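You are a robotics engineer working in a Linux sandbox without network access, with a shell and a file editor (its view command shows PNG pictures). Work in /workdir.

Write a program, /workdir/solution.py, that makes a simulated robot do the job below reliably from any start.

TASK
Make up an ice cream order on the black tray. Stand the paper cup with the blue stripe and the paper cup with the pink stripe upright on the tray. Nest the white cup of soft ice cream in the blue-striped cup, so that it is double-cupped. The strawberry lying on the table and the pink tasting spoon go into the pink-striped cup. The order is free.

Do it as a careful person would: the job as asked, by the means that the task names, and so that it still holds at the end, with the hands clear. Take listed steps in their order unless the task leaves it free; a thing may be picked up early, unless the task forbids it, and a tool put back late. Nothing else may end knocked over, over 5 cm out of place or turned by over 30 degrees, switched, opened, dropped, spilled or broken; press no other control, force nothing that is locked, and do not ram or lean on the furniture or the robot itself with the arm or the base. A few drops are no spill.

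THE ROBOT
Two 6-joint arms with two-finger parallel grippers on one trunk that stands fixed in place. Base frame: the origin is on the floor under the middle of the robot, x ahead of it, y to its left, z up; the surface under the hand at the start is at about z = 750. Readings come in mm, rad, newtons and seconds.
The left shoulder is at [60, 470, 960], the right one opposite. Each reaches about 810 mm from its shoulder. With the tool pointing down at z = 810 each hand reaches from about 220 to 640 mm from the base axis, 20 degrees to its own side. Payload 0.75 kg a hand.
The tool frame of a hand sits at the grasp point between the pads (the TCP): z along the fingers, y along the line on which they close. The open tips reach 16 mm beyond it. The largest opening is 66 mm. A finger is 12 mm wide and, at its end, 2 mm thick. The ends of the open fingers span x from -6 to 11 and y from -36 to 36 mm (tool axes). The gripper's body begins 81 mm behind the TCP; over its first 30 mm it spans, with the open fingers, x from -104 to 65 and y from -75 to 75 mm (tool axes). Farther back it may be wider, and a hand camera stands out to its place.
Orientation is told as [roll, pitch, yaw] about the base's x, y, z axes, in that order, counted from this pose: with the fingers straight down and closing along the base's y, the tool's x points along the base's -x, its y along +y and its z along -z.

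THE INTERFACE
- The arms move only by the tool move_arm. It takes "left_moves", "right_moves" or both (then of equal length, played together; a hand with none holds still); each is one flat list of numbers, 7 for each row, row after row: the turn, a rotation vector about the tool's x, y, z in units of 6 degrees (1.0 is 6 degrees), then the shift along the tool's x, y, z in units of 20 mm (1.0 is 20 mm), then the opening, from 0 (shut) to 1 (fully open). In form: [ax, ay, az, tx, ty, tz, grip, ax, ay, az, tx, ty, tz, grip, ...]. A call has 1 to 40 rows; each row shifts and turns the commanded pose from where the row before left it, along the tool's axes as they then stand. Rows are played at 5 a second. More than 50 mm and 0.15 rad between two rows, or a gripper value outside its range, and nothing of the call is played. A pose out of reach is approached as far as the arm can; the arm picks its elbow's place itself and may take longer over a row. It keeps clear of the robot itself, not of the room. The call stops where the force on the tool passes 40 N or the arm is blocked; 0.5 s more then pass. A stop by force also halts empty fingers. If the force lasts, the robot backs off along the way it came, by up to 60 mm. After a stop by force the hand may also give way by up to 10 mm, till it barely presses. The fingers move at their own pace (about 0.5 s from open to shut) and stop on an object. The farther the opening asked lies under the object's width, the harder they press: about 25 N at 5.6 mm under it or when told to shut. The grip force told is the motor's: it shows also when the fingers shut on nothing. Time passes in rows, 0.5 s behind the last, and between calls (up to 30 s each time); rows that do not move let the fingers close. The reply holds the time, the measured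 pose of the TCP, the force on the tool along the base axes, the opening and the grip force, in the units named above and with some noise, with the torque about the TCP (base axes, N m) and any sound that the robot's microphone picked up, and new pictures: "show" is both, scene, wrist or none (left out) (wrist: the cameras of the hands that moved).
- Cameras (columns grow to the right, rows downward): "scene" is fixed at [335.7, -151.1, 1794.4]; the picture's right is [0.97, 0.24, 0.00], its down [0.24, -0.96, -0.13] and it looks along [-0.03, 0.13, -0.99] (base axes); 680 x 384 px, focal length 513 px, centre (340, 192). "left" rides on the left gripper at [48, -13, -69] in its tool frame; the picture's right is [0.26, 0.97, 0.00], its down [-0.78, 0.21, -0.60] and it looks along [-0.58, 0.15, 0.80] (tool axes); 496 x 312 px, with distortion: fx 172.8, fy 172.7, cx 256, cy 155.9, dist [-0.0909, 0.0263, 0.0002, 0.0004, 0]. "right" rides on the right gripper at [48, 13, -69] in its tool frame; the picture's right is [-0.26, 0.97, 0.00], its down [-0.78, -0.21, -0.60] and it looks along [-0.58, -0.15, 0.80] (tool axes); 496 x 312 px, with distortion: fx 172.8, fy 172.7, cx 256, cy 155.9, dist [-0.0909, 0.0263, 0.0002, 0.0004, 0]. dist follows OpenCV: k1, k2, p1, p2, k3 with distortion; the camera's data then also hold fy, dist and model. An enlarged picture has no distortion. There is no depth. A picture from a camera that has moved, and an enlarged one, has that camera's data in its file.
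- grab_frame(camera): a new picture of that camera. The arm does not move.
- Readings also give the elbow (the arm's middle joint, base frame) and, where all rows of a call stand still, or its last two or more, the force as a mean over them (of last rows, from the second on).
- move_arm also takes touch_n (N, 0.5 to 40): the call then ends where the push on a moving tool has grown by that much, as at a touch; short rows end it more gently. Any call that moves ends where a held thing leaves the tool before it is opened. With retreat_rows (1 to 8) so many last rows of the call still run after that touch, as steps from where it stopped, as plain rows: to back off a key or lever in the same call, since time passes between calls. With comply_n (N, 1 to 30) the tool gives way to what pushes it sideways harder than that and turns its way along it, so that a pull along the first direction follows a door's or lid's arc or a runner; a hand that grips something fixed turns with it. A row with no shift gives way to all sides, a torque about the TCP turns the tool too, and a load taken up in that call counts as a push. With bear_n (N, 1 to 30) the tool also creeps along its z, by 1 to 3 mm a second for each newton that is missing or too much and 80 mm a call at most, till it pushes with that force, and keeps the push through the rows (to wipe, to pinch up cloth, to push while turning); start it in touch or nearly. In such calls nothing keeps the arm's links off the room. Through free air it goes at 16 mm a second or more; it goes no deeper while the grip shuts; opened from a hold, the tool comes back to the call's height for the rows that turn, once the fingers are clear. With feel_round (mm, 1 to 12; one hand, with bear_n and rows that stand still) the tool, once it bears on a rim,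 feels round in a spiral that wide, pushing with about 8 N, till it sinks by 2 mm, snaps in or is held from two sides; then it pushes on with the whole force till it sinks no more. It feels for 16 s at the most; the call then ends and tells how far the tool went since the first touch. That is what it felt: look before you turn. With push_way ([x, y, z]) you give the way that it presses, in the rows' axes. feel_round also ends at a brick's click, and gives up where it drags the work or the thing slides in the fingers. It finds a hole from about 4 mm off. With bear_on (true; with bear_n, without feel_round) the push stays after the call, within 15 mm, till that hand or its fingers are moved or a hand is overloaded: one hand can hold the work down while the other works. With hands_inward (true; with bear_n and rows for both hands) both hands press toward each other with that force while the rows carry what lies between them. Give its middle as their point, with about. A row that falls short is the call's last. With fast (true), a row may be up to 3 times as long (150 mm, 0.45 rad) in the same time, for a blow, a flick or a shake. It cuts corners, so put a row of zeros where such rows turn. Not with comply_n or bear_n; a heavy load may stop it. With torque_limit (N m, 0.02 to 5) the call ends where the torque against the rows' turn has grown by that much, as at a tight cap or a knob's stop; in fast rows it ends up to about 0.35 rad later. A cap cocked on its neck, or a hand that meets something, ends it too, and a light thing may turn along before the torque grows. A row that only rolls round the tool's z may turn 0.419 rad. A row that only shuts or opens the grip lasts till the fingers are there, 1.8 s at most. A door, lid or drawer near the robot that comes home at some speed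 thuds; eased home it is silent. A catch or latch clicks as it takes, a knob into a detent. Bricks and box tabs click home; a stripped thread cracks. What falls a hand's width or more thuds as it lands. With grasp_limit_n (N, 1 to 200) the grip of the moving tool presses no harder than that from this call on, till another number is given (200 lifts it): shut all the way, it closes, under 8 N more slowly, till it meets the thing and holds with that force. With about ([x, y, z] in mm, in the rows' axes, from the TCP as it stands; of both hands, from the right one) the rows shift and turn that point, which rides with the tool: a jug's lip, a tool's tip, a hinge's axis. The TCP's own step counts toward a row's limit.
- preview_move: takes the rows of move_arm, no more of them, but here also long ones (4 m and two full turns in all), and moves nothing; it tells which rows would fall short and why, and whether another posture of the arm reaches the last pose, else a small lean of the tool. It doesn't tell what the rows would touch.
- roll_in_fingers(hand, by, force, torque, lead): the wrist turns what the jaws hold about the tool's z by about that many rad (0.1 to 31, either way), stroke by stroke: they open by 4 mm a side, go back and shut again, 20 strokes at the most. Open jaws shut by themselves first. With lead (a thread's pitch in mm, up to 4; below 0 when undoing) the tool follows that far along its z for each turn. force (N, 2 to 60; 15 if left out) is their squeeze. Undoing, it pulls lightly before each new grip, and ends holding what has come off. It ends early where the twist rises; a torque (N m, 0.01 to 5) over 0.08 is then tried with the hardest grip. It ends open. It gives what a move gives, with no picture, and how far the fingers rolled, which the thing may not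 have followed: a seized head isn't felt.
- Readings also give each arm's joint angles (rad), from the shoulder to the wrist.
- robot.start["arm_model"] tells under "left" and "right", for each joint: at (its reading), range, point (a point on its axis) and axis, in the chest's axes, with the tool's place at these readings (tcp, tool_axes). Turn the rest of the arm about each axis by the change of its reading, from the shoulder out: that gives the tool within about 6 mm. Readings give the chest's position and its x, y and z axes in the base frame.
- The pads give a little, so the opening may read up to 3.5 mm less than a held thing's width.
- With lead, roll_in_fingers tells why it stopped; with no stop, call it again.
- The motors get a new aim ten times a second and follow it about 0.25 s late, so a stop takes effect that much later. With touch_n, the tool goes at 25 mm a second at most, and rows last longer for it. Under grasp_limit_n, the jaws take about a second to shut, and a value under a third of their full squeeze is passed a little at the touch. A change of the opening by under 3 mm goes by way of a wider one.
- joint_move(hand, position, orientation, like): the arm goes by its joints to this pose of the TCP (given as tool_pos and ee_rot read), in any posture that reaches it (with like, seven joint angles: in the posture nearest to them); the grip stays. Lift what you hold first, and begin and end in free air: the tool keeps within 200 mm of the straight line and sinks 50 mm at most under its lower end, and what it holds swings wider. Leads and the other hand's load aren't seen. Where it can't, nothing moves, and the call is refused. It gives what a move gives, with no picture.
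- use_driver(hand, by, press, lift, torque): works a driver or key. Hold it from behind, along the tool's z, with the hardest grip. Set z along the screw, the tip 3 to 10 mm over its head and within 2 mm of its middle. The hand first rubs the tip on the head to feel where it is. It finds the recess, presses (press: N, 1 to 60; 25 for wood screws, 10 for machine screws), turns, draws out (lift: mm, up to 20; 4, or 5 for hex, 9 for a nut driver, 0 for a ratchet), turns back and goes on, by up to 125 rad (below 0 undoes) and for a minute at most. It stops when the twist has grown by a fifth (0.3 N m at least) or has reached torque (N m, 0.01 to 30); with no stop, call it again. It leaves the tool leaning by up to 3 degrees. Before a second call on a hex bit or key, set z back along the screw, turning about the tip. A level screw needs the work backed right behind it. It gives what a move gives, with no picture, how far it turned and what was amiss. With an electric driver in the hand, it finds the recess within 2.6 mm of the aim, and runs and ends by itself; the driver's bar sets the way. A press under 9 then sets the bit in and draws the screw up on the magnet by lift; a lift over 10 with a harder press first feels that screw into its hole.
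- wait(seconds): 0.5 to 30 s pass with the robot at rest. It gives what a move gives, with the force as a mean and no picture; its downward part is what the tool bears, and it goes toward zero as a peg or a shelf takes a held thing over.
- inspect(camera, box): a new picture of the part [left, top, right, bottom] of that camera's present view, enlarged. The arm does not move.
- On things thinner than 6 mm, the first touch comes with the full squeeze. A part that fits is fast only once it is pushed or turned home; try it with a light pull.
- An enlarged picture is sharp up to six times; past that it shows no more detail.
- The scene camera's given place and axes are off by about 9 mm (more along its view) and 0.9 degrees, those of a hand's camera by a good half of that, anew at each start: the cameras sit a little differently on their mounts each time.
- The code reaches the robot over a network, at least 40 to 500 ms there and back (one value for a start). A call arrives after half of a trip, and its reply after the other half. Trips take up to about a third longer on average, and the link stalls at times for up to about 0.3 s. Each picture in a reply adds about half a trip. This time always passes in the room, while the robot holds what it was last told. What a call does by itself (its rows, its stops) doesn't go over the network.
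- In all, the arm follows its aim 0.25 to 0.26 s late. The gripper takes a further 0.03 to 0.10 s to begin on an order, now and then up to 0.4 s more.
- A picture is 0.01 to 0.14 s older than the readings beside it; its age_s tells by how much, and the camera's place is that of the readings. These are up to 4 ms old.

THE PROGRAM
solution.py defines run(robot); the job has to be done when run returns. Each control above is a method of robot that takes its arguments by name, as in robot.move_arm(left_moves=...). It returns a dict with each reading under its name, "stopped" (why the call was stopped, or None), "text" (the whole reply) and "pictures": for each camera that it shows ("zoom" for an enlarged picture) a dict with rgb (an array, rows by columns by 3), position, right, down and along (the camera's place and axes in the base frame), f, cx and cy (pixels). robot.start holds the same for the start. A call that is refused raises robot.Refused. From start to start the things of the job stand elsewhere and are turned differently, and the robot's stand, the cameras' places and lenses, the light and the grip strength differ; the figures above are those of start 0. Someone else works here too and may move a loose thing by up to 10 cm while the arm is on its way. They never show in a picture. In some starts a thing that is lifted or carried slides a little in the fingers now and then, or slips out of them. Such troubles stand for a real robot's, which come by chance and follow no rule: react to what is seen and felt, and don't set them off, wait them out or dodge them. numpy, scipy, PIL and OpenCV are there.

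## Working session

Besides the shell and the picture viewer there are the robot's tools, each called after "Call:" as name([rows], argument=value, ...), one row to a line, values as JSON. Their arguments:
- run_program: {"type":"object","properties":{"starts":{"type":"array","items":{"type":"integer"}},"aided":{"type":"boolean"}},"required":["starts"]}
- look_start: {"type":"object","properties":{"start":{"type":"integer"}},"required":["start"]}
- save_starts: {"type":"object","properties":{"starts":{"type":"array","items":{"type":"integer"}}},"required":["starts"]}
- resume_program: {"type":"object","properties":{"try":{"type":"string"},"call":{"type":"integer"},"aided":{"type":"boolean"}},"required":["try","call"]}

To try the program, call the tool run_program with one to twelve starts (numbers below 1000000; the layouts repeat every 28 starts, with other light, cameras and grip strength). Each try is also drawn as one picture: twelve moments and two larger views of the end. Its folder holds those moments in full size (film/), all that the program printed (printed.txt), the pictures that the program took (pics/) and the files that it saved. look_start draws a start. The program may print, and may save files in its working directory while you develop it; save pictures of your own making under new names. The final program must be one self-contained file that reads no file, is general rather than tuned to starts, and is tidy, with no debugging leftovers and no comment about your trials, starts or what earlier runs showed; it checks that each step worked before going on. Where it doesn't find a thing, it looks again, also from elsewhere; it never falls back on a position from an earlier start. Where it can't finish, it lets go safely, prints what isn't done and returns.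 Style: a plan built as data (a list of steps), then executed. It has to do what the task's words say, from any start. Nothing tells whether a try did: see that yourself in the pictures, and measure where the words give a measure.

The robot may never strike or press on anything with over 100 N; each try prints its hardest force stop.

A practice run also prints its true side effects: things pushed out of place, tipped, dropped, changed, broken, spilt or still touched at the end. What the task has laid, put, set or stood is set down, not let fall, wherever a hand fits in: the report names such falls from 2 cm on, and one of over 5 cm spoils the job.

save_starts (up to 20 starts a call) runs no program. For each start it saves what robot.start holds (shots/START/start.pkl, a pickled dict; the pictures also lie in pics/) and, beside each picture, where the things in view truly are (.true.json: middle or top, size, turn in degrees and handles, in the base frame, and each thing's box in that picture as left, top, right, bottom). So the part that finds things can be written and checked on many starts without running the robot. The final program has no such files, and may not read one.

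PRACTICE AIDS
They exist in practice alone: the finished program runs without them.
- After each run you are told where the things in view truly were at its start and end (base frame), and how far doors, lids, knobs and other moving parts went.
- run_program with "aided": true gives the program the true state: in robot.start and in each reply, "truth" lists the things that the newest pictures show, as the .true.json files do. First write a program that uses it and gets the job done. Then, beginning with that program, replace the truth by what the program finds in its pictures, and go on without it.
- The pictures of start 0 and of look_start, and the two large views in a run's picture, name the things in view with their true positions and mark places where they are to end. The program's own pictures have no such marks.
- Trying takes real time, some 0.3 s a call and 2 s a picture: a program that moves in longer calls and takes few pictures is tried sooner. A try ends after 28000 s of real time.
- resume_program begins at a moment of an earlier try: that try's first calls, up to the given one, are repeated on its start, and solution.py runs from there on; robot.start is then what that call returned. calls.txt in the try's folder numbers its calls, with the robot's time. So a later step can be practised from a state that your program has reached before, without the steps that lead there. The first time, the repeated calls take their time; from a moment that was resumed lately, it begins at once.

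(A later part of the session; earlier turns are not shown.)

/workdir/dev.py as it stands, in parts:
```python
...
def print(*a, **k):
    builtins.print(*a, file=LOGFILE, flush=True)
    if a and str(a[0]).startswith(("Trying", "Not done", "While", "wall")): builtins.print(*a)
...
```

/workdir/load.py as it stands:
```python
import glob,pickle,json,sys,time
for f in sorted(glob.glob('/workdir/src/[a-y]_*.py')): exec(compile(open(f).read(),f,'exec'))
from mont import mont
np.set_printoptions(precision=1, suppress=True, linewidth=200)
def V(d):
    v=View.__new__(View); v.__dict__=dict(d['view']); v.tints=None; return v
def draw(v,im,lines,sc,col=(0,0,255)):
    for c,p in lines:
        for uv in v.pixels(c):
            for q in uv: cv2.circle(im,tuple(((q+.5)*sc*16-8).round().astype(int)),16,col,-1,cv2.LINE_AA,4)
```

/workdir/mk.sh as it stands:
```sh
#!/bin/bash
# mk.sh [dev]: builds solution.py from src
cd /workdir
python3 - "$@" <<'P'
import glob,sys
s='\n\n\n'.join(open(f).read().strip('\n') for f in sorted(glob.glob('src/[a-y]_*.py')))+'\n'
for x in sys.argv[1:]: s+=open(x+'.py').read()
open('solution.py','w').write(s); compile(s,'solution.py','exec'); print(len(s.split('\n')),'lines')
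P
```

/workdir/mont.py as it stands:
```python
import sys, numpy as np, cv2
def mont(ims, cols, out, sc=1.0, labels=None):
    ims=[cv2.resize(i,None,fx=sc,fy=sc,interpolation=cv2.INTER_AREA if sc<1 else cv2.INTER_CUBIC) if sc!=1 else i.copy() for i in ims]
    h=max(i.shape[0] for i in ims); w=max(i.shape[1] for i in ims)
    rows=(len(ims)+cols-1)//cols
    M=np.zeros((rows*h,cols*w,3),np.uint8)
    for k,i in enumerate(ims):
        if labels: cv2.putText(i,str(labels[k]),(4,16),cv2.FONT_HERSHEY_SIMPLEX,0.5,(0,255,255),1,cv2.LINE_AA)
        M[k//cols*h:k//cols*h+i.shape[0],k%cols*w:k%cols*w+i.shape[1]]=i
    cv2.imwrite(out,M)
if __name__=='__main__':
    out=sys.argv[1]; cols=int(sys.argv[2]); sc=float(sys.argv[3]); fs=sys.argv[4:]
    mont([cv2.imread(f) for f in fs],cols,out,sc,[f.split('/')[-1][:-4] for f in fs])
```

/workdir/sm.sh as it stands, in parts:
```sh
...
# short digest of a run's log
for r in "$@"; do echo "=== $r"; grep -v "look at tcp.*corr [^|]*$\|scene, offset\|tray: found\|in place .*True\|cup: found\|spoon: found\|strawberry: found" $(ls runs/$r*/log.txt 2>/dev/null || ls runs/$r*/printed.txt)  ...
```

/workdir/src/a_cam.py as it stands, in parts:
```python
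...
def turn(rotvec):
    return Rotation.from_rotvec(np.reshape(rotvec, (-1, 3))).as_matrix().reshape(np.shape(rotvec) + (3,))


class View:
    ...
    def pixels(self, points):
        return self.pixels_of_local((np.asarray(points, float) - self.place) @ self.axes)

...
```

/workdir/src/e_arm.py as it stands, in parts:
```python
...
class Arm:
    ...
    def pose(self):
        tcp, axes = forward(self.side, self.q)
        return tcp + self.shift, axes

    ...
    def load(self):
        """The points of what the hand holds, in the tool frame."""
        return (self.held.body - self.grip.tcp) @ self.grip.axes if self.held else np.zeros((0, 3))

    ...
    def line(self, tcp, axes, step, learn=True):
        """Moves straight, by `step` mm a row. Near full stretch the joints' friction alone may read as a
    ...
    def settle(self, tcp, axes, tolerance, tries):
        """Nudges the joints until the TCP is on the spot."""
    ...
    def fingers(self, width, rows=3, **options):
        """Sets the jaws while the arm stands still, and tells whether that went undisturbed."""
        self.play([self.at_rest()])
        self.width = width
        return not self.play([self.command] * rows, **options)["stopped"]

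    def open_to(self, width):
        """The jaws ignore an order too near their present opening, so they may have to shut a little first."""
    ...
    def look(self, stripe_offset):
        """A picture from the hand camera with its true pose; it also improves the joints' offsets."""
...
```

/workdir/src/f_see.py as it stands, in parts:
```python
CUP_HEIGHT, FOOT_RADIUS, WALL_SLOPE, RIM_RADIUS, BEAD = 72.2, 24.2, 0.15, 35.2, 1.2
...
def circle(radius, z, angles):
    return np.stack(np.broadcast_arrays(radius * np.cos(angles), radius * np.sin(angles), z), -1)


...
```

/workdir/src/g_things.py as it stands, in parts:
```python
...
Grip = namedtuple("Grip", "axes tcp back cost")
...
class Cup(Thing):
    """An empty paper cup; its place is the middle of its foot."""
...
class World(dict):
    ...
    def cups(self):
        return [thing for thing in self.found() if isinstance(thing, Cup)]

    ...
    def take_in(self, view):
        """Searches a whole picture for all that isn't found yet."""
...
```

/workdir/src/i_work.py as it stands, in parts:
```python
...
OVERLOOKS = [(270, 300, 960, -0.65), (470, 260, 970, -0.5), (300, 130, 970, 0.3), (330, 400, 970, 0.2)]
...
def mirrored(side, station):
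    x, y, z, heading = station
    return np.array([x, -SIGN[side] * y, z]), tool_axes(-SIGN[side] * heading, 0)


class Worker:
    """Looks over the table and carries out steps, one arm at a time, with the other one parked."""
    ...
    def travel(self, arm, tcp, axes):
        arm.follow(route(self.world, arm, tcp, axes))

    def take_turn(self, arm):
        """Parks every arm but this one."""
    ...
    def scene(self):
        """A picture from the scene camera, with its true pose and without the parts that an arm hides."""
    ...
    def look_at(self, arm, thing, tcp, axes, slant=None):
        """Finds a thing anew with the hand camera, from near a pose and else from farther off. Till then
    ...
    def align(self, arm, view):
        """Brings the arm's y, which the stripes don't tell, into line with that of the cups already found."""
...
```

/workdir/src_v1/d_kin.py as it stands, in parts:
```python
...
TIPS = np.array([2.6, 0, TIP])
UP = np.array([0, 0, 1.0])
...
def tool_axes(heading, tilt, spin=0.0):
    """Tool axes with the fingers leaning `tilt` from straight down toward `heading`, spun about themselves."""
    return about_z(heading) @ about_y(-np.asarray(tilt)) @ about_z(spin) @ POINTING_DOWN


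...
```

View /workdir/t.png

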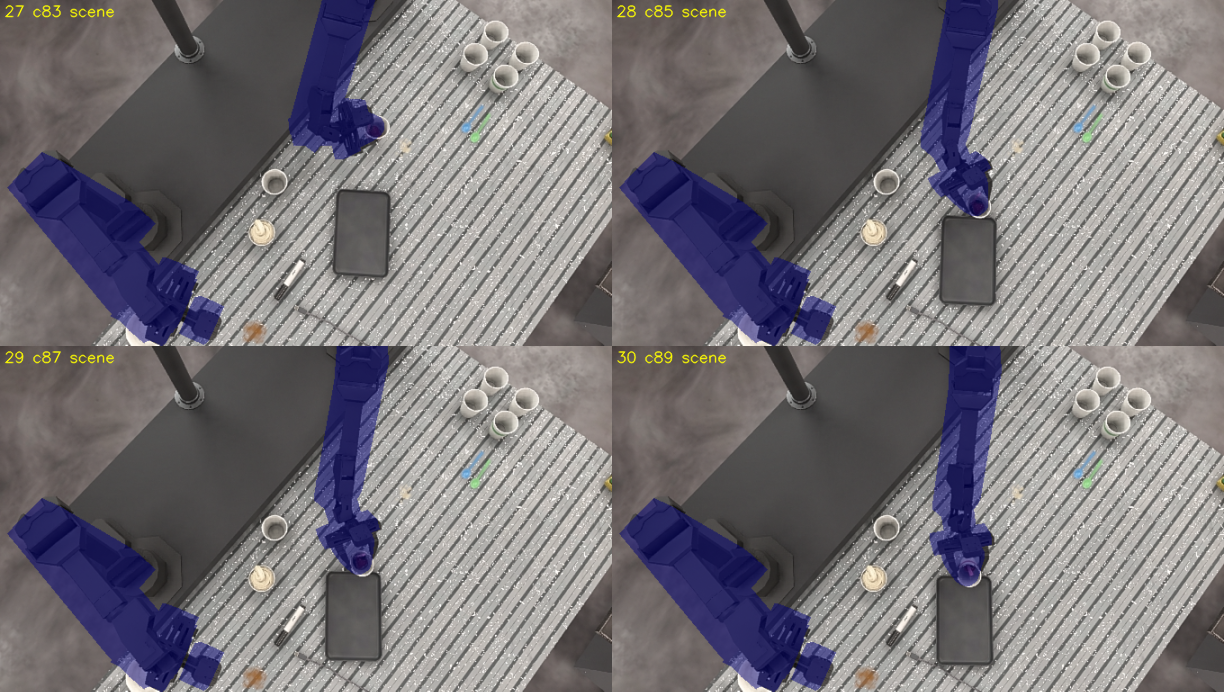

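```bash
cd /workdir && sed -n 66,90p runs/020_start149/printed.txt | cut -c1-190 | sed 's/; the commanded pose is now.*//'; echo; sed -n '15,45p;84,104p;147,161p;182,228p' runs/020_start152/printed.txt | grep -v "look at tcp.*corr [^|]*$\|scene, offset" | cut -c1-190 | sed 's/; the commanded pose is now.*//'
```

```text
STEP left strawberry -> pink cup [ 0.  0. 26.] (call 72, t 182.2)
    c74 fingers 46: opening 45.9 squeeze 0.1 tcp [462.3 126.4 900.2] tilt 29 stretch 480
  [22 c76] left look at tcp [605.3 202.6 851.5] corr [-1.5  0.1 -1.1]
      strawberry: found [0.35] [634.  182.3 765. ] in table  moved 7.1 err [ 3.  -6.7] yaw err 2
  [23 c78] left look at tcp [611.3 198.2 815.1] corr [-1.   0.9 -0.9]
      in place strawberry: True None [ 3.  -6.7]
    c81 fingers 0: opening 30.2 squeeze 4.0 tcp [629.  187.8 775.8] tilt 26 stretch 540
  [24 c83] holds strawberry: True refit [0. 0. 0.] turn 0 op 30.2 sq 4.2 tcp [630.6 188.5 807.6] model-true [ 1.6 -7.  -3.2] tilt 3 vs 0
  [25 c84] scene, offset 12.312296099265158
      pink cup: found [0.76] [418.3  66.3 750. ] in table  moved 5.4 err [7.3 4.3]
      blue cup: found [0.79] [334.7 -81.5 750. ] in table  moved 0.1 err [7.7 5.5]
      white cup: found [0.49] [ 313.2 -245.6  750. ] in table  moved 0.2 err [6.2 5.4]
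  [26 c86] left look at tcp [394.6 116.  919.8] corr [ 0.3 -0.2  0.2] | held strawberry model-true [ 4.5 -7.7  1.9] tilt 26 op 30.2 sq 4.6
      pink cup: found [0.81] [418.1  60.7 750. ] in table  moved 5.6 err [ 7.1 -1.3]
  [27 c88] left look at tcp [421.   68.1 873.7] corr [ 0.1 -0.9  0.8] | held strawberry model-true [ 3.9 -8.6  1.8] tilt 26 op 30.2 sq 4.5
      in place pink cup: True (array([-0.2, -0.5,  0.1]), 0.8) [ 7.1 -1.3]
  [28 c89] holds strawberry: True refit [0. 0. 0.] turn 0 op 30.2 sq 4.5 tcp [421.   68.1 873.7] model-true [ 3.9 -8.6  1.8] tilt 26 vs 29
    c92 fingers 35: opening 32.9 squeeze 0.0 tcp [416.   60.8 822.6] tilt 12 stretch 518
    c94 fingers 35: opening 33.0 squeeze 0.1 tcp [416.   60.7 822.7] tilt 12 stretch 518
    c96 fingers 35: opening 33.0 squeeze 0.2 tcp [415.8  60.8 822.6] tilt 12 stretch 518
    c98 fingers 35: opening 33.1 squeeze 0.0 tcp [415.8  60.9 822.7] tilt 12 stretch 518
Trying again: the left hand doesn't open.
    c100 fingers 43: opening 35.7 squeeze 0.1 tcp [415.1  60.9 822.8] tilt 12 stretch 517
    c102 fingers 43: opening 35.8 squeeze 0.1 tcp [414.9  61.1 822.9] tilt 12 stretch 517
    c104 fingers 43: opening 36.2 squeeze 0.0 tcp [414.9  61.  823. ] tilt 12 stretch 517

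STEP right spoon -> pink cup [ 0.  0. 26.] (call 11, t 31.3)
    c13 fingers 26: opening 25.8 squeeze 0.1 tcp [ 257.9 -304.3  961.4] tilt 4 stretch 334
      spoon: found [0.13] [260.3 -57.2 753. ] in table  moved 4.3 err [ -4.7 -12.2] yaw err -0
      in place spoon: True None [ -4.7 -12.2]
    pinch from [290.7 -42.6 769.3]
        [292.7 -39.5 768.8] F [-2.0, -5.5, 3.9] op 26.0 0.1 t 50.8
        [293.  -39.8 767.4] F [-8.7, -17.0, 10.8] op 15.2 2.5 t 52.7
        [295.  -39.7 767.6] F [1.2, 0.2, 12.4] op 8.3 15.5 t 54.7
        [291.3 -45.2 782.5] F [2.9, 6.0, -8.2] op 8.1 15.6 t 56.2
        [291.  -45.  782.8] F [-0.8, -0.4, -1.5] op 8.1 15.7 t 57.0
  [7 c27] holds spoon: True refit [0. 0. 0.] turn 0 op 8.1 sq 15.2 tcp [292.3 -39.4 805. ] model-true [ -1.6 -10.6   1.9] tilt 1 vs 1
      pink cup: found [0.84] [306.4 137.8 750. ] in table  moved 1.7 err [-4.6 -9.2]
      blue cup: NOT FOUND [0.27, 0.18] true [229.0, -146.0, 786.0] tilt 0 z [750.0, 821.0]
      white cup: found [0.54] [ 388.  -319.4  750. ] in table  moved 1.0 err [-5.  -8.4]
      strawberry: found [0.34] [528.3 101.9 765. ] in table  moved 7.3 err [-3.7 -7.1] yaw err 131
  [9 c30] right look at tcp [341.9  64.4 901.1] corr [ 2.3 -2.2  0.1] | held spoon model-true [ -3.2 -11.7   3.4] tilt 28 op 8.1 sq 15.8
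      pink cup: found [0.85] [306.3 135.  750. ] in table  moved 2.8 err [ -4.7 -12. ]
  [10 c32] right look at tcp [304.2 158.8 919.8] corr [-2.3  0.8 -0.4] | held spoon model-true [ -4.8 -12.8   4.3] tilt 66 op 8.1 sq 14.6
      in place pink cup: False (array([-5.6, -5.6,  0. ]), 0.0) [ -4.7 -12. ]
  [11 c34] right look at tcp [208.5 105.7 945.7] corr [ 2.3 -0.7  1.2] | held spoon model-true [ -4.3 -11.7   3.1] tilt 33 op 8.1 sq 15.3
      pink cup: found [0.81] [307.2 134.1 750. ] in table  moved 1.2 err [ -3.8 -12.9]
  [12 c36] right look at tcp [306.4 160.6 922.7] corr [-1.7  1.7  0.7] | held spoon model-true [ -4.2 -13.2   5.1] tilt 67 op 8.1 sq 15.2
      in place pink cup: False (array([-5.6, -5.6,  0. ]), 0.0) [ -3.8 -12.9]
  [13 c37] holds spoon: True refit [0. 0. 0.] turn 0 op 8.1 sq 15.2 tcp [306.4 160.6 922.7] model-true [ -4.2 -12.2   6.1] tilt 67 vs 68
    c41 settle(1.5) [ 2.3 -0.7 -0.1] -> [0.  0.9 2.7]
    c43 fingers 21: opening 21.2 squeeze 0.1 tcp [307.2 159.3 847.4] tilt 67 stretch 525
Trying again: the spoon didn't end up where it should.
    c46 fingers 31: opening 31.3 squeeze 0.2 tcp [308.4 121.  858.7] tilt 67 stretch 491
STEP left pink cup -> tray [-65.   0.   0.] (call 86, t 188.8)
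    c88 fingers 66: opening 66.2 squeeze 0.0 tcp [302.7 110.2 888.1] tilt 0 stretch 449
      pink cup: found [0.85] [301.3 134.4 750. ] in table  moved 3.0 err [ -5.7 -10.6]
      in place pink cup: True (array([0.5, 1.4, 1. ]), 0.84) [ -5.7 -10.6]
   !! call 95 move_arm stopped in row 6 (left hand): the held thing left the tool
   !! call 96 joint_move stopped (left hand): the held thing left the tool
    c97 fingers 57: opening 56.8 squeeze 1.7 tcp [310.1 137.8 803.1] tilt 54 stretch 468
    c99 fingers 66: opening 66.0 squeeze 0.1 tcp [310.2 138.3 803.1] tilt 54 stretch 469
   !! call 101 move_arm stopped in row 6 (left hand): the held thing left the tool
    c102 fingers 57: opening 57.0 squeeze 1.4 tcp [310.8 138.1 803.2] tilt 54 stretch 469
  [31 c104] holds pink cup: True refit [0. 0. 1.] turn 0 op 57.0 sq 1.1 tcp [308.  139.1 833.3] model-true [-4.6 -9.3 -0.8] tilt 0 vs 0
      blue cup: found [0.85] [ 224.7 -154.1  750. ] in table  moved 0.2 err [-4.3 -8.1]
      white cup: found [0.55] [ 387.7 -319.   750. ] in table  moved 0.1 err [-5.3 -8. ]
      tray: found 0.89 [466.6 -79.4 754. ] in None  moved 2.5 err [-7.4 -7.4] yaw err 179
      in place tray: True None [-7.4 -7.4]
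  [34 c110] holds pink cup: False refit [0. 0. 0.] turn 0 op 56.4 sq 0.1 tcp [400.8 -75.9 835. ] model-true [  35.8 -115.8   31. ] tilt 0 vs 0
Trying again: the pink cup isn't in the left hand.
STEP right blue cup -> tray [65.  0.  0.] (call 159, t 326.7)
    c162 fingers 66: opening 66.1 squeeze 0.1 tcp [ 300.2 -509.3 1053.7] tilt 1 stretch 381
      blue cup: found [0.8] [ 222.6 -153.9  750. ] in table  moved 2.1 err [-6.4 -7.9]
      in place blue cup: True (array([ 2.1, -1.4,  1.7]), 0.81) [-6.4 -7.9]
   !! call 174 move_arm stopped in row 6 (right hand): the held thing left the tool
   !! call 175 joint_move stopped (right hand): the held thing left the tool
    c176 fingers 56: opening 56.3 squeeze 2.1 tcp [ 227.9 -159.8  799.9] tilt 45 stretch 389
    c178 fingers 66: opening 65.5 squeeze 0.1 tcp [ 227.9 -159.4  800.3] tilt 45 stretch 389
   !! call 180 move_arm stopped in row 6 (right hand): the held thing left the tool
   !! call 181 joint_move stopped (right hand): the held thing left the tool
    c182 fingers 56: opening 57.1 squeeze 4.3 tcp [ 228.2 -158.5  800.7] tilt 45 stretch 390
  [52 c184] holds blue cup: False refit [0. 0. 0.] turn 0 op 62.7 sq 0.1 tcp [ 228.8 -156.   836.6] model-true [-6.  -8.7 33.7] tilt 1 vs 0
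Trying again: the blue cup isn't in the right hand.
STEP right blue cup -> tray [65.  0.  0.] (call 202, t 414.8)
      blue cup: found [0.79] [ 226.5 -147.4  750. ] in table  moved 1.1 err [-5.5 -7.4]
      in place blue cup: True (array([ 1. , -0.5,  1.7]), 0.87) [-5.5 -7.4]
   !! call 210 move_arm stopped in row 6 (right hand): the held thing left the tool
   !! call 211 joint_move stopped (right hand): the held thing left the tool
    c212 fingers 56: opening 55.1 squeeze 20.9 tcp [ 232.3 -149.3  802.6] tilt 45 stretch 397
    c214 fingers 66: opening 66.1 squeeze 0.0 tcp [ 232.7 -148.9  802.6] tilt 45 stretch 397
   !! call 216 move_arm stopped in row 6 (right hand): the held thing left the tool
    c217 fingers 56: opening 56.4 squeeze 2.4 tcp [ 232.5 -148.8  803.3] tilt 45 stretch 398
  [62 c219] holds blue cup: True refit [0. 0. 0.] turn 0 op 56.0 sq 0.7 tcp [ 231.7 -149.4  833.7] model-true [-7.1 -7.   0.8] tilt 0 vs 0
      white cup: NOT FOUND [] true [393.0, -311.0, 804.0] tilt 0 z [750.0, 858.0]
      tray: found 0.91 [467.  -81.6 754. ] in None  moved 1.4 err [-7.  -9.6] yaw err 179
      in place tray: True None [-7.  -9.6]
  [65 c224] holds blue cup: True refit [0. 0. 0.] turn 0 op 56.0 sq 1.4 tcp [531.8 -80.6 835.8] model-true [-4.3 -4.8  3.8] tilt 1 vs 0
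    c227 fingers 66: opening 66.1 squeeze 0.0 tcp [530.6 -79.8 808.2] tilt 45 stretch 543
      blue cup: found [0.79] [530.3 -72.  754. ] in tray  moved 2.0 err [-4.7 -4. ]
STEP right white cup -> blue cup [ 0.  0. 26.] (call 230, t 467.8)
      white cup: found [0.43] [ 387.6 -315.6  750. ] in table  moved 2.8 err [-5.4 -4.6]
      in place white cup: True (array([ 0. , -2.2,  1. ]), 0.91) [-5.4 -4.6]
    c237 fingers 57: opening 63.1 squeeze 10.8 tcp [ 391.9 -323.2  810.8] tilt 55 stretch 422
  [69 c239] holds white cup: True refit [0. 0. 0.] turn 0 op 63.1 sq 11.3 tcp [ 391.3 -322.9  841.4] model-true [-5.2 -7.2 -0.2] tilt 0 vs 0
  [71 c242] right look at tcp [ 461.9 -158.2  881.6] corr [11.7  1.2  7. ] | held white cup model-true [ 4.5 -5.5  5. ] tilt 2 op 62.0 sq 12.3
      blue cup: found [0.58] [540.9 -61.1 754. ] in tray  moved 15.3 err [5.9 6.9]
  [72 c246] right look at tcp [529.7 -72.5 890.4] corr [-9.9 -1.  -5.8] | held white cup model-true [-5.8 -7.7 -6.2] tilt 5 op 60.4 sq 11.1
      in place blue cup: False (array([ 2.8,  1.1, -0.4]), 0.28) [5.9 6.9]
  [73 c248] right look at tcp [ 386.8 -156.8  964.9] corr [ 1.2 -0.2  0.7] | held white cup model-true [-4.8 -8.  -7.7] tilt 5 op 60.4 sq 11.5
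      blue cup: found [0.78] [530.3 -74.5 754. ] in tray  moved 17.1 err [-4.7 -6.5]
    c251 settle(3) [ 1.1 -0.9 -4.1] -> [-0.9 -1.3 -4.7]
  [74 c252] right look at tcp [528.2 -84.9 895.6] corr [-1.2 -0.2  0. ] | held white cup model-true [ -4.9  -8.  -10. ] tilt 8 op 59.3 sq 11.7
      in place blue cup: True (array([-0.2,  0.3, -0.1]), 0.83) [-4.7 -6.5]
  [75 c253] holds white cup: True refit [0. 0. 0.] turn 0 op 59.3 sq 11.7 tcp [528.2 -84.9 895.6] model-true [-4.9 -8.  -9. ] tilt 8 vs 0
    c259 fingers 66: opening 65.9 squeeze 0.1 tcp [528.3 -82.9 840.4] tilt 55 stretch 529
      white cup: NOT FOUND [] true [519.0, -184.0, 788.0] tilt 105 z [727.0, 849.0]
      white cup: NOT FOUND [] true [519.0, -184.0, 788.0] tilt 105 z [727.0, 849.0]
      white cup: NOT FOUND [] true [519.0, -184.0, 788.0] tilt 105 z [727.0, 849.0]
Trying again: the white cup didn't end up where it should.
```

```bash
cd /workdir && cat > show2.py <<'E'
from load import *
sc=float(sys.argv[1]); cols=int(sys.argv[2]); ims=[]; names=[]; C={}
for a in sys.argv[3:]:
    run,ks=a.split(':')
    D=C.setdefault(run,pickle.load(open(sorted(glob.glob(f'runs/*{run}/views.pkl'))[-1],'rb')))
    for k in ks.split(','):
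        d=D[int(k)]; v=V(d); im=cv2.cvtColor(v.rgb,cv2.COLOR_RGB2BGR)
        if d.get('held') and 'cup' in d['held']:
            g=Grip(*d['grip']); tcp,axes=d['pose']
            for q in v.pixels(tcp+(Cup.body-g.tcp)@g.axes@axes.T): cv2.circle(im,tuple(np.round(q).astype(int)),1,(0,0,255),-1)
        ims.append(im); names.append(run+' '+d['name'])
mont(ims,cols,'t.png',sc,names)
E
python3 show2.py 0.85 3 152:69,72,75 142:42,43 153:26,31,32 143:28,34 149:28 152:31
```

```text
(no output)
```

View /workdir/t.png

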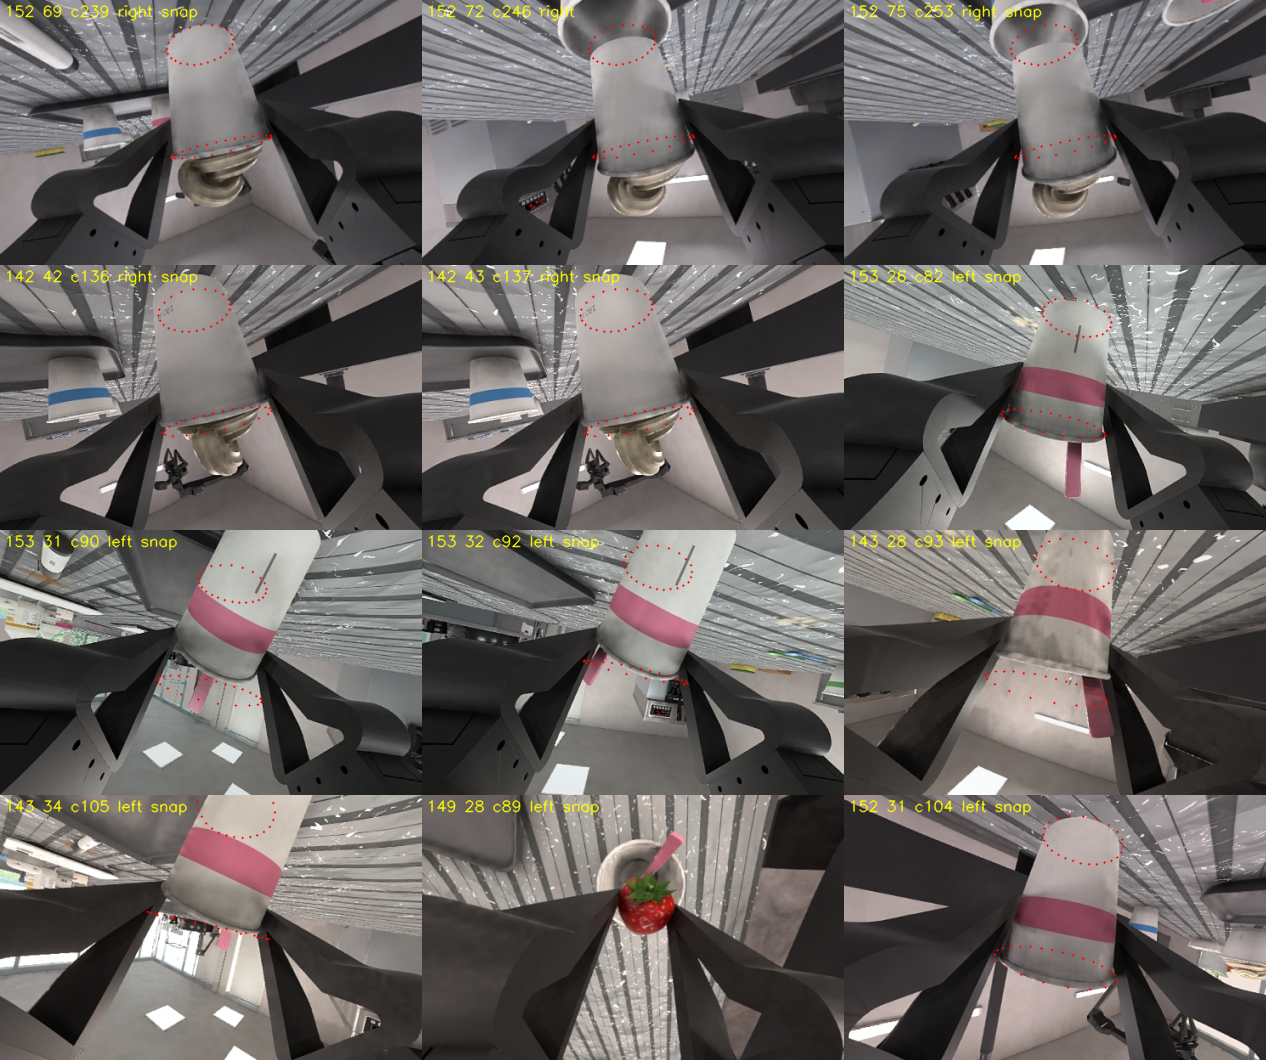

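```bash
cd /workdir && cat > lg2.py <<'E'
import pickle,sys,glob,numpy as np
L=pickle.load(open(sorted(glob.glob(f'runs/*{sys.argv[1]}/log.pkl'))[-1],'rb'))
for k in range(int(sys.argv[2]),int(sys.argv[3])+1):
    n,a,r=L[k-1]
    side='left' if 'left_moves' in a or a.get('hand')=='left' else 'right'
    if side+'_tool_pos' not in r: continue
    rows=np.reshape(a.get(side+'_moves',[]),(-1,7))
    print(k,n[:5],len(rows),'ord',rows[-1:,6].round(3)*66,a.get('grasp_limit_n',''),'t',r.get('clock'),r[side+'_tool_pos'],'op',r[side+'_opening'],'sq',r[side+'_gripper_force'],(r.get('stopped') or '')[:18])
E
python3 lg2.py start152 100 110; echo; python3 lg2.py start152 178 188; echo; python3 lg2.py start152 209 212; echo;  python3 lg2.py start152 237 261; echo; python3 lg2.py start143 89 104
```

```text
100 move_ 1 ord [66.]  t 213.6 [313.8, 150.4, 801.7] op 66.0 sq 0.0 
101 move_ 8 ord [56.694] 7 t 215.8 [314.1, 150.3, 802.0] op 56.9 sq 0.5 stopped in row 6 (
102 joint 0 ord []  t 216.7 [314.3, 150.2, 801.7] op 57.0 sq 1.4 
103 move_ 4 ord [56.694]  t 218.2 [311.6, 151.3, 831.5] op 57.0 sq 1.1 
106 move_ 19 ord [56.694]  t 224.5 [402.8, -67.9, 831.6] op 56.4 sq 0.1 
107 move_ 1 ord [56.694]  t 225.6 [402.8, -67.8, 831.2] op 56.4 sq 0.3 
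108 move_ 1 ord [56.694]  t 226.5 [401.8, -68.3, 832.7] op 56.4 sq 0.1 

178 move_ 5 ord [66.]  t 364.4 [227.1, -157.6, 792.2] op 65.5 sq 0.1 
179 move_ 1 ord [66.]  t 365.3 [227.1, -157.5, 792.2] op 65.5 sq 0.0 
180 move_ 8 ord [56.1] 7 t 367.5 [227.5, -156.9, 792.3] op 58.7 sq 6.8 stopped in row 6 (
181 joint 0 ord []  t 368.7 [227.5, -156.8, 792.6] op 62.8 sq 0.0 stopped (right han
182 joint 0 ord []  t 369.6 [227.5, -156.7, 792.6] op 57.1 sq 4.3 
183 move_ 4 ord [58.476]  t 371.6 [229.2, -153.9, 827.7] op 62.7 sq 0.1 
186 move_ 1 ord [58.476]  t 372.9 [229.7, -153.8, 828.1] op 58.9 sq 2.5 
187 move_ 3 ord [58.674] 200 t 374.2 [229.9, -153.6, 828.2] op 58.9 sq 2.3 
188 move_ 1 ord [58.674]  t 375.0 [230.0, -153.5, 828.2] op 58.9 sq 2.7 

209 move_ 1 ord [66.]  t 433.4 [231.7, -149.0, 793.9] op 66.0 sq 0.1 
210 move_ 8 ord [56.1] 7 t 435.7 [231.8, -148.8, 794.1] op 57.3 sq 3.0 stopped in row 6 (
211 joint 0 ord []  t 436.6 [231.7, -148.6, 794.3] op 60.4 sq 0.0 stopped (right han
212 joint 0 ord []  t 437.4 [231.8, -148.5, 794.4] op 55.1 sq 20.9 

237 move_ 6 ord [57.024] 12 t 484.2 [387.8, -316.0, 806.0] op 63.1 sq 10.8 
238 move_ 4 ord [57.024]  t 485.6 [388.0, -315.9, 836.0] op 63.1 sq 11.3 
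241 move_ 18 ord [57.024]  t 490.9 [449.6, -151.4, 865.1] op 62.0 sq 11.6 
242 move_ 1 ord [57.024]  t 491.8 [449.9, -151.8, 864.9] op 62.0 sq 12.3 
243 move_ 18 ord [57.024]  t 497.4 [526.2, -57.4, 881.1] op 60.4 sq 11.2 
244 move_ 1 ord [57.024]  t 498.3 [525.5, -57.9, 880.4] op 60.4 sq 11.7 
245 move_ 1 ord [57.024]  t 499.2 [527.5, -60.6, 880.0] op 60.4 sq 10.9 
246 move_ 1 ord [57.024]  t 500.1 [527.2, -61.0, 879.8] op 60.4 sq 11.1 
247 move_ 21 ord [57.024]  t 505.6 [383.1, -146.1, 955.3] op 60.4 sq 11.4 
248 move_ 1 ord [57.024]  t 506.4 [383.2, -146.2, 955.4] op 60.4 sq 11.5 
249 move_ 20 ord [57.024]  t 511.6 [528.3, -74.2, 883.0] op 59.3 sq 12.3 
250 move_ 1 ord [57.024]  t 512.7 [525.5, -74.5, 877.7] op 59.3 sq 11.9 
251 move_ 1 ord [57.024]  t 513.6 [526.2, -74.6, 882.5] op 59.3 sq 11.9 
252 move_ 1 ord [57.024]  t 514.5 [525.9, -74.4, 883.9] op 59.3 sq 11.7 
254 move_ 6 ord [57.024]  t 517.0 [526.0, -73.7, 832.4] op 59.3 sq 11.9 
255 move_ 1 ord [57.024]  t 517.8 [525.6, -73.6, 829.6] op 59.3 sq 11.7 
256 move_ 1 ord [57.024]  t 518.7 [525.8, -73.4, 827.6] op 59.3 sq 11.9 
257 move_ 1 ord [57.024]  t 519.7 [525.0, -72.0, 829.7] op 59.3 sq 11.5 
258 move_ 1 ord [57.024]  t 520.6 [524.6, -71.7, 829.8] op 59.3 sq 11.9 
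259 move_ 5 ord [66.]  t 522.4 [524.2, -72.3, 829.2] op 65.9 sq 0.1 
260 move_ 5 ord [66.]  t 524.1 [524.5, -119.9, 836.8] op 65.9 sq 0.0 
261 move_ 9 ord [66.]  t 526.7 [543.0, -196.5, 916.9] op 65.9 sq 0.1 

89 move_ 1 ord [66.]  t 181.1 [336.8, 194.3, 800.0] op 65.6 sq 0.1 
90 move_ 8 ord [56.694] 7 t 183.1 [337.0, 193.8, 800.3] op 57.5 sq 3.7 stopped in row 5 (
91 joint 0 ord []  t 184.1 [337.0, 193.8, 800.4] op 56.7 sq 2.6 
92 move_ 4 ord [57.288]  t 186.2 [336.2, 194.9, 832.1] op 56.9 sq 8.5 
95 move_ 23 ord [57.288]  t 193.1 [435.3, -2.8, 846.9] op 57.8 sq 3.5 
97 move_ 7 ord [57.288]  t 196.2 [448.1, -38.9, 846.8] op 57.8 sq 3.5 
98 move_ 1 ord [57.288]  t 197.1 [447.7, -38.7, 845.8] op 58.0 sq 3.1 
99 move_ 1 ord [57.288]  t 198.1 [447.0, -39.2, 848.0] op 58.0 sq 3.4 
101 move_ 5 ord [57.288]  t 200.6 [449.0, -66.2, 852.1] op 58.0 sq 3.3 
103 move_ 7 ord [57.288]  t 203.6 [450.1, -84.3, 850.5] op 58.0 sq 3.3 
```

```bash
cd /workdir && cat > exg.py <<'E'
import numpy as np
from scipy.spatial.transform import Rotation
class G:
    def __init__(s, robot, side, name):
        s.r, s.side, s.name, s.last = robot, side, name, robot.start
    def go(s, w, n=1, d=(0,0,0), **k):
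        axes = Rotation.from_euler("xyz", s.last[s.side + "_ee_rot"]).as_matrix() @ np.diag([-1.0, 1, -1])
        r = s.r.move_arm(**{s.side+'_moves': [0,0,0,*(np.array(d) @ axes/20/n),w/66]*n}, **k)
        t = [x for x in r.get('truth', []) if s.name in x['name']]
        snd = [l for l in r['text'].split('\n') if 'sound' in l or 'crack' in l]
        print(w, n, d if any(d) else '', list(k.values()) or '', 'dt %.1f' % (r['clock'] - s.last['clock'] - 0.2*n), 'op', r[s.side+'_opening'], r[s.side+'_gripper_force'], 'z', r[s.side+'_tool_pos'][2], (r['stopped'] or '')[8:16], (t[0]['centre'][2], t[0]['tilt']) if t else '', *snd)
        s.last = r
        return r
E
cat exg.py > solution.py; cat >> solution.py <<'E'
def run(robot):
    g = G(robot, 'right', 'blue'); go = g.go
    for w, lim in ((56.1, 7), (56.1, 200), (54.5, 7), (54.5, 200), (54.5, 3)):
        go(w, 8, grasp_limit_n=lim); go(w); go(w)
        go(w, 4, (0, 0, 35)); go(w, 4, (0, -20, 0)); go(w, 4, (0, 20, 0)); go(w, 4, (0, 0, -35)); go(66, 3)
        print()
E
```

```text
(no output)
```

Call:
resume_program(try="020_start152", call=179, aided=true)

```text
start 152: the program ran to its end; ended at 421 s after 40 calls; force stops 0; side effects: paper cup was dropped, not set down; pink striped paper cup was let fall 13 cm into its place; picture: runs/021_start152/film.png
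truly, at the start (base frame, mm): blue striped paper cup middle [229.0, -146.0, 786.0], turned -52.0 degrees; serving tray middle [472.0, -69.0, 758.0], turned -84.0 degrees; small white ice cream cup middle [393.0, -311.0, 804.0], turned 158.0 degrees; pink striped paper cup middle [311.0, 147.0, 786.0], turned -63.0 degrees; strawberry middle [532.0, 109.0, 765.0], turned -82.0 degrees; tasting spoon middle [265.0, -45.0, 752.0], turned -153.0 degrees; marker pen middle [500.0, -320.0, 759.0], turned -85.0 degrees; data lead plug middle [578.0, -365.0, 753.0], turned -165.0 degrees
truly, at the end (base frame, mm): blue striped paper cup middle [224.0, -142.0, 786.0], turned -56.0 degrees; serving tray middle [472.0, -69.0, 758.0], turned -84.0 degrees; small white ice cream cup middle [393.0, -311.0, 804.0], turned 158.0 degrees; pink striped paper cup middle [340.0, 247.0, 786.0], turned 2.0 degrees; strawberry middle [343.0, 251.0, 772.0], turned 123.0 degrees; tasting spoon middle [331.0, 231.0, 802.0], turned 115.0 degrees; marker pen middle [500.0, -320.0, 759.0], turned -85.0 degrees; paper cup middle [505.0, 540.0, 786.0], turned -40.0 degrees; paper cup middle [510.0, 640.0, 786.0], turned -90.0 degrees; green striped paper cup middle [615.0, 540.0, 786.0], turned 160.0 degrees; data lead plug middle [578.0, -365.0, 753.0], turned -165.0 degrees; tasting spoon middle [621.0, 403.0, 752.0], turned -89.0 degrees
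truly, parts that move: kitchen scale tare button slides from 0 (shut) to 2 (open) mm: -0 at the start, -0 to -0 on the way, -0 at the end
56.1 8  [7] dt 0.5 op 56.2 0.6 z 791.8 in row 6 (786.0, 0)
56.1 1   dt 0.7 op 56.2 1.0 z 791.8  (786.0, 0)
56.1 1   dt 0.7 op 56.2 1.1 z 791.5  (786.0, 0)
56.1 4 (0, 0, 35)  dt 0.6 op 56.2 1.5 z 819.5  (814.0, 1)
56.1 4 (0, -20, 0)  dt 0.6 op 56.2 0.9 z 820.2  (814.0, 1)
56.1 4 (0, 20, 0)  dt 0.7 op 56.2 0.8 z 826.3  (821.0, 0)
56.1 4 (0, 0, -35)  dt 0.6 op 56.4 0.0 z 796.0  (793.0, 1)
66 3   dt 0.9 op 65.8 0.0 z 795.2  (786.0, 0)

56.1 8  [200] dt -0.2 op 56.8 1.1 z 795.4 in row 4 (786.0, 0)
56.1 1   dt 1.2 op 55.4 22.0 z 795.4  (786.0, 0)
56.1 1   dt 1.2 op 56.8 0.9 z 795.6  (786.0, 0)
56.1 4 (0, 0, 35)  dt 0.6 op 56.8 1.2 z 823.5  (814.0, 0)
56.1 4 (0, -20, 0)  dt 0.7 op 56.8 1.2 z 825.1  (815.0, 1)
56.1 4 (0, 20, 0)  dt 0.6 op 56.8 1.6 z 831.7  (823.0, 0)
56.1 4 (0, 0, -35)  dt 0.7 op 56.8 1.8 z 799.8  (790.0, 0)
66 3   dt 0.8 op 65.5 0.0 z 799.4  (786.0, 0)

54.5 8  [7] dt 1.4 op 56.7 4.9 z 799.8 in row 8 (786.0, 0)
54.5 1   dt 1.1 op 56.7 5.8 z 799.6 in row 1 (786.0, 0)
54.5 1   dt 1.1 op 59.6 1.0 z 799.8 in row 1 (786.0, 0)
54.5 4 (0, 0, 35)  dt 1.2 op 56.5 4.6 z 827.1 in row 4 (807.0, 0)
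54.5 4 (0, -20, 0)  dt 0.6 op 56.3 5.3 z 822.5 in row 4 (798.0, 1)
54.5 4 (0, 20, 0)  dt 0.8 op 64.1 0.1 z 824.5 in row 4 (786.0, 0)
54.5 4 (0, 0, -35)  dt 0.7 op 56.0 3.8 z 797.0  (786.0, 0)
66 3   dt 0.6 op 65.6 0.1 z 795.4  (786.0, 0)

54.5 8  [200] dt -0.1 op 55.2 0.9 z 794.8 in row 3 (786.0, 0)
54.5 1   dt 1.2 op 51.0 15.0 z 795.1  (786.0, 0)
54.5 1   dt 0.6 op 55.2 1.0 z 795.2  (786.0, 0)
54.5 4 (0, 0, 35)  dt 0.6 op 55.2 1.6 z 823.9  (815.0, 1)
54.5 4 (0, -20, 0)  dt 0.7 op 55.2 0.6 z 824.7  (816.0, 1)
54.5 4 (0, 20, 0)  dt 0.6 op 55.2 1.4 z 831.4  (823.0, 1)
54.5 4 (0, 0, -35)  dt 0.7 op 55.2 1.1 z 798.7  (790.0, 0)
66 3   dt 0.8 op 66.4 0.2 z 798.1  (786.0, 0)

54.5 8  [3] dt 1.6 op 57.1 6.1 z 798.0 in row 8 (786.0, 0)
54.5 1   dt 0.7 op 56.0 1.0 z 798.0  (786.0, 0)
54.5 1   dt 1.4 op 54.8 1.4 z 798.4 in row 1 (786.0, 0)
54.5 4 (0, 0, 35)  dt 0.6 op 55.0 0.8 z 825.3  (814.0, 1)
54.5 4 (0, -20, 0)  dt 0.7 op 55.0 1.6 z 827.1  (815.0, 1)
54.5 4 (0, 20, 0)  dt 0.6 op 55.0 1.4 z 833.4  (822.0, 0)
54.5 4 (0, 0, -35)  dt 0.6 op 55.0 2.0 z 802.4  (790.0, 0)
66 3   dt 0.9 op 65.9 0.1 z 801.2  (786.0, 0)
```

```bash
cd /workdir && cat > exp1.py <<'E'

def run(robot):
    w = Worker(robot); w.take_turn(None); view = w.scene(); world = w.world; world.take_in(view)
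    arm = w.arms['right']; w.take_turn(arm); w.travel(arm, *mirrored('right', OVERLOOKS[0])); v = arm.look(w.stripe_offset); w.align(arm, v)
    cup = min(world.cups(), key=lambda c: np.linalg.norm(c.place[:2] - [299, 8]))
    def say(tag):
        r = robot.grab_frame(camera='right'); t = [x for x in r['truth'] if 'blue' in x['name']]
        snd = [l for l in arm.reply['text'].split('\n') if 'sound' in l or 'crack' in l]
        print(tag, 'op', arm.opening, arm.squeeze, np.round(arm.pose[0]), arm.reply['stopped'], [(x['centre'], x['tilt']) for x in t], snd, flush=True)
    for heading, limit, tilt in ((-np.pi / 2, 6, 0), (-np.pi / 2, 15, 0), (-np.pi / 2, 200, 0.5)):
        arm.open_to(24)
        w.look_at(arm, cup, cup.place + [0, -30, 130], tool_axes(0, 0), slant=(0, 50))
        axes = turn([0.149, 0, 0]) @ tool_axes(0, tilt)
        tips = cup.place + [0, -(FOOT_RADIUS + WALL_SLOPE * 54), 54]
        tcp = tips - axes @ TIPS
        w.travel(arm, tcp + 45 * UP, axes); arm.look(w.stripe_offset); arm.line(tcp, axes, 9); arm.settle(tcp, axes, 1.5, 3); say('in')
        arm.fingers(0, 6, grasp_limit_n=limit); say('shut')
        arm.line(tcp + 32 * UP, axes, 10); say('up')
        arm.line(tcp + [40, -80, 32], axes, 15); say('side')
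        arm.line(tcp + [0, 0, 32], axes, 15); say('back')
        arm.line(tcp + 1.5 * UP, axes, 9); arm.settle(tcp + 1.5 * UP, axes, 1.5, 3); say('down')
        arm.open_to(24); say('open'); arm.line(tcp + 45 * UP, axes, 10); say('out')
E
./mk.sh exp1
```

```text
1652 lines
```

Call:
run_program(starts=[146], aided=true)

```text
start 146: the program ran to its end; ended at 112 s after 82 calls; force stops 0; side effects: none; picture: runs/022_start146/film.png
truly, at the start (base frame, mm): blue striped paper cup middle [299.0, 8.0, 786.0], turned -23.0 degrees; serving tray middle [490.0, 70.0, 758.0], turned 0.0 degrees; small white ice cream cup middle [368.0, -241.0, 804.0], turned -91.0 degrees; pink striped paper cup middle [411.0, 369.0, 786.0], turned -97.0 degrees; strawberry middle [609.0, 142.0, 765.0], turned -28.0 degrees; tasting spoon middle [275.0, 138.0, 752.0], turned -69.0 degrees; marker pen middle [500.0, -170.0, 759.0], turned -85.0 degrees; data lead plug middle [578.0, -215.0, 753.0], turned -165.0 degrees
truly, at the end (base frame, mm): blue striped paper cup middle [300.0, 8.0, 786.0], turned -24.0 degrees; serving tray middle [490.0, 70.0, 758.0], turned 0.0 degrees; small white ice cream cup middle [368.0, -241.0, 804.0], turned -91.0 degrees; pink striped paper cup middle [411.0, 369.0, 786.0], turned -97.0 degrees; strawberry middle [609.0, 142.0, 765.0], turned -28.0 degrees; tasting spoon middle [275.0, 138.0, 752.0], turned -69.0 degrees; marker pen middle [500.0, -170.0, 759.0], turned -85.0 degrees; data lead plug middle [578.0, -215.0, 753.0], turned -165.0 degrees; paper cup middle [505.0, 690.0, 786.0], turned -40.0 degrees; tasting spoon middle [621.0, 553.0, 752.0], turned -89.0 degrees; paper cup middle [510.0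, 790.0, 786.0], turned -90.0 degrees
truly, parts that move: kitchen scale tare button slides from 0 (shut) to 2 (open) mm: -0 at the start, -0 to -0 on the way, -0 at the end; dial turns from 0 (shut) to 355 (open) degrees: 0 at the start, 0 to 0 on the way, 0 at the end
in op 24.2 0.0 [307. -30. 821.] None [([299.0, 8.0, 786.0], 0)] []
shut op 3.1 7.7 [306. -29. 821.] None [([299.0, 6.0, 786.0], 1)] []
up op 3.1 8.5 [308. -27. 855.] None [([302.0, 9.0, 821.0], 1)] []
side op 3.1 8.3 [ 347. -109.  853.] None [([340.0, -73.0, 818.0], 1)] []
back op 3.1 7.9 [309. -30. 853.] None [([302.0, 6.0, 818.0], 1)] []
down op 3.1 7.6 [307. -29. 821.] None [([300.0, 6.0, 786.0], 0)] []
open op 24.0 0.0 [307. -29. 821.] None [([299.0, 7.0, 786.0], 0)] []
out op 24.0 0.1 [308. -29. 867.] None [([299.0, 7.0, 786.0], 0)] []
in op 24.0 0.1 [308. -32. 819.] None [([299.0, 7.0, 786.0], 0)] []
shut op 2.9 17.3 [307. -32. 819.] None [([300.0, 4.0, 786.0], 0)] []
up op 2.9 17.2 [308. -30. 852.] None [([301.0, 6.0, 819.0], 1)] []
side op 2.9 16.7 [ 348. -109.  852.] None [([340.0, -74.0, 818.0], 1)] []
back op 2.9 17.2 [307. -31. 850.] None [([300.0, 5.0, 817.0], 1)] []
down op 2.9 17.3 [307. -31. 821.] None [([299.0, 5.0, 788.0], 1)] []
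open op 24.6 0.1 [307. -31. 821.] None [([299.0, 6.0, 786.0], 0)] []
out op 24.6 0.0 [308. -29. 867.] None [([299.0, 6.0, 786.0], 0)] []
in op 24.6 0.1 [298. -31. 819.] None [([299.0, 6.0, 786.0], 0)] []
shut op 3.1 33.4 [299. -30. 820.] None [([298.0, 8.0, 789.0], 7)] []
up op 3.1 32.8 [299. -33. 851.] None [([298.0, 5.0, 821.0], 6)] []
side op 3.1 33.0 [ 340. -113.  851.] None [([338.0, -75.0, 820.0], 6)] []
back op 3.1 32.7 [299. -34. 849.] None [([297.0, 5.0, 818.0], 6)] []
down op 3.1 33.4 [299. -34. 820.] None [([298.0, 5.0, 789.0], 6)] []
open op 23.9 0.1 [298. -33. 820.] None [([300.0, 8.0, 786.0], 0)] []
out op 23.9 0.1 [298. -32. 864.] None [([300.0, 8.0, 786.0], 0)] []
```

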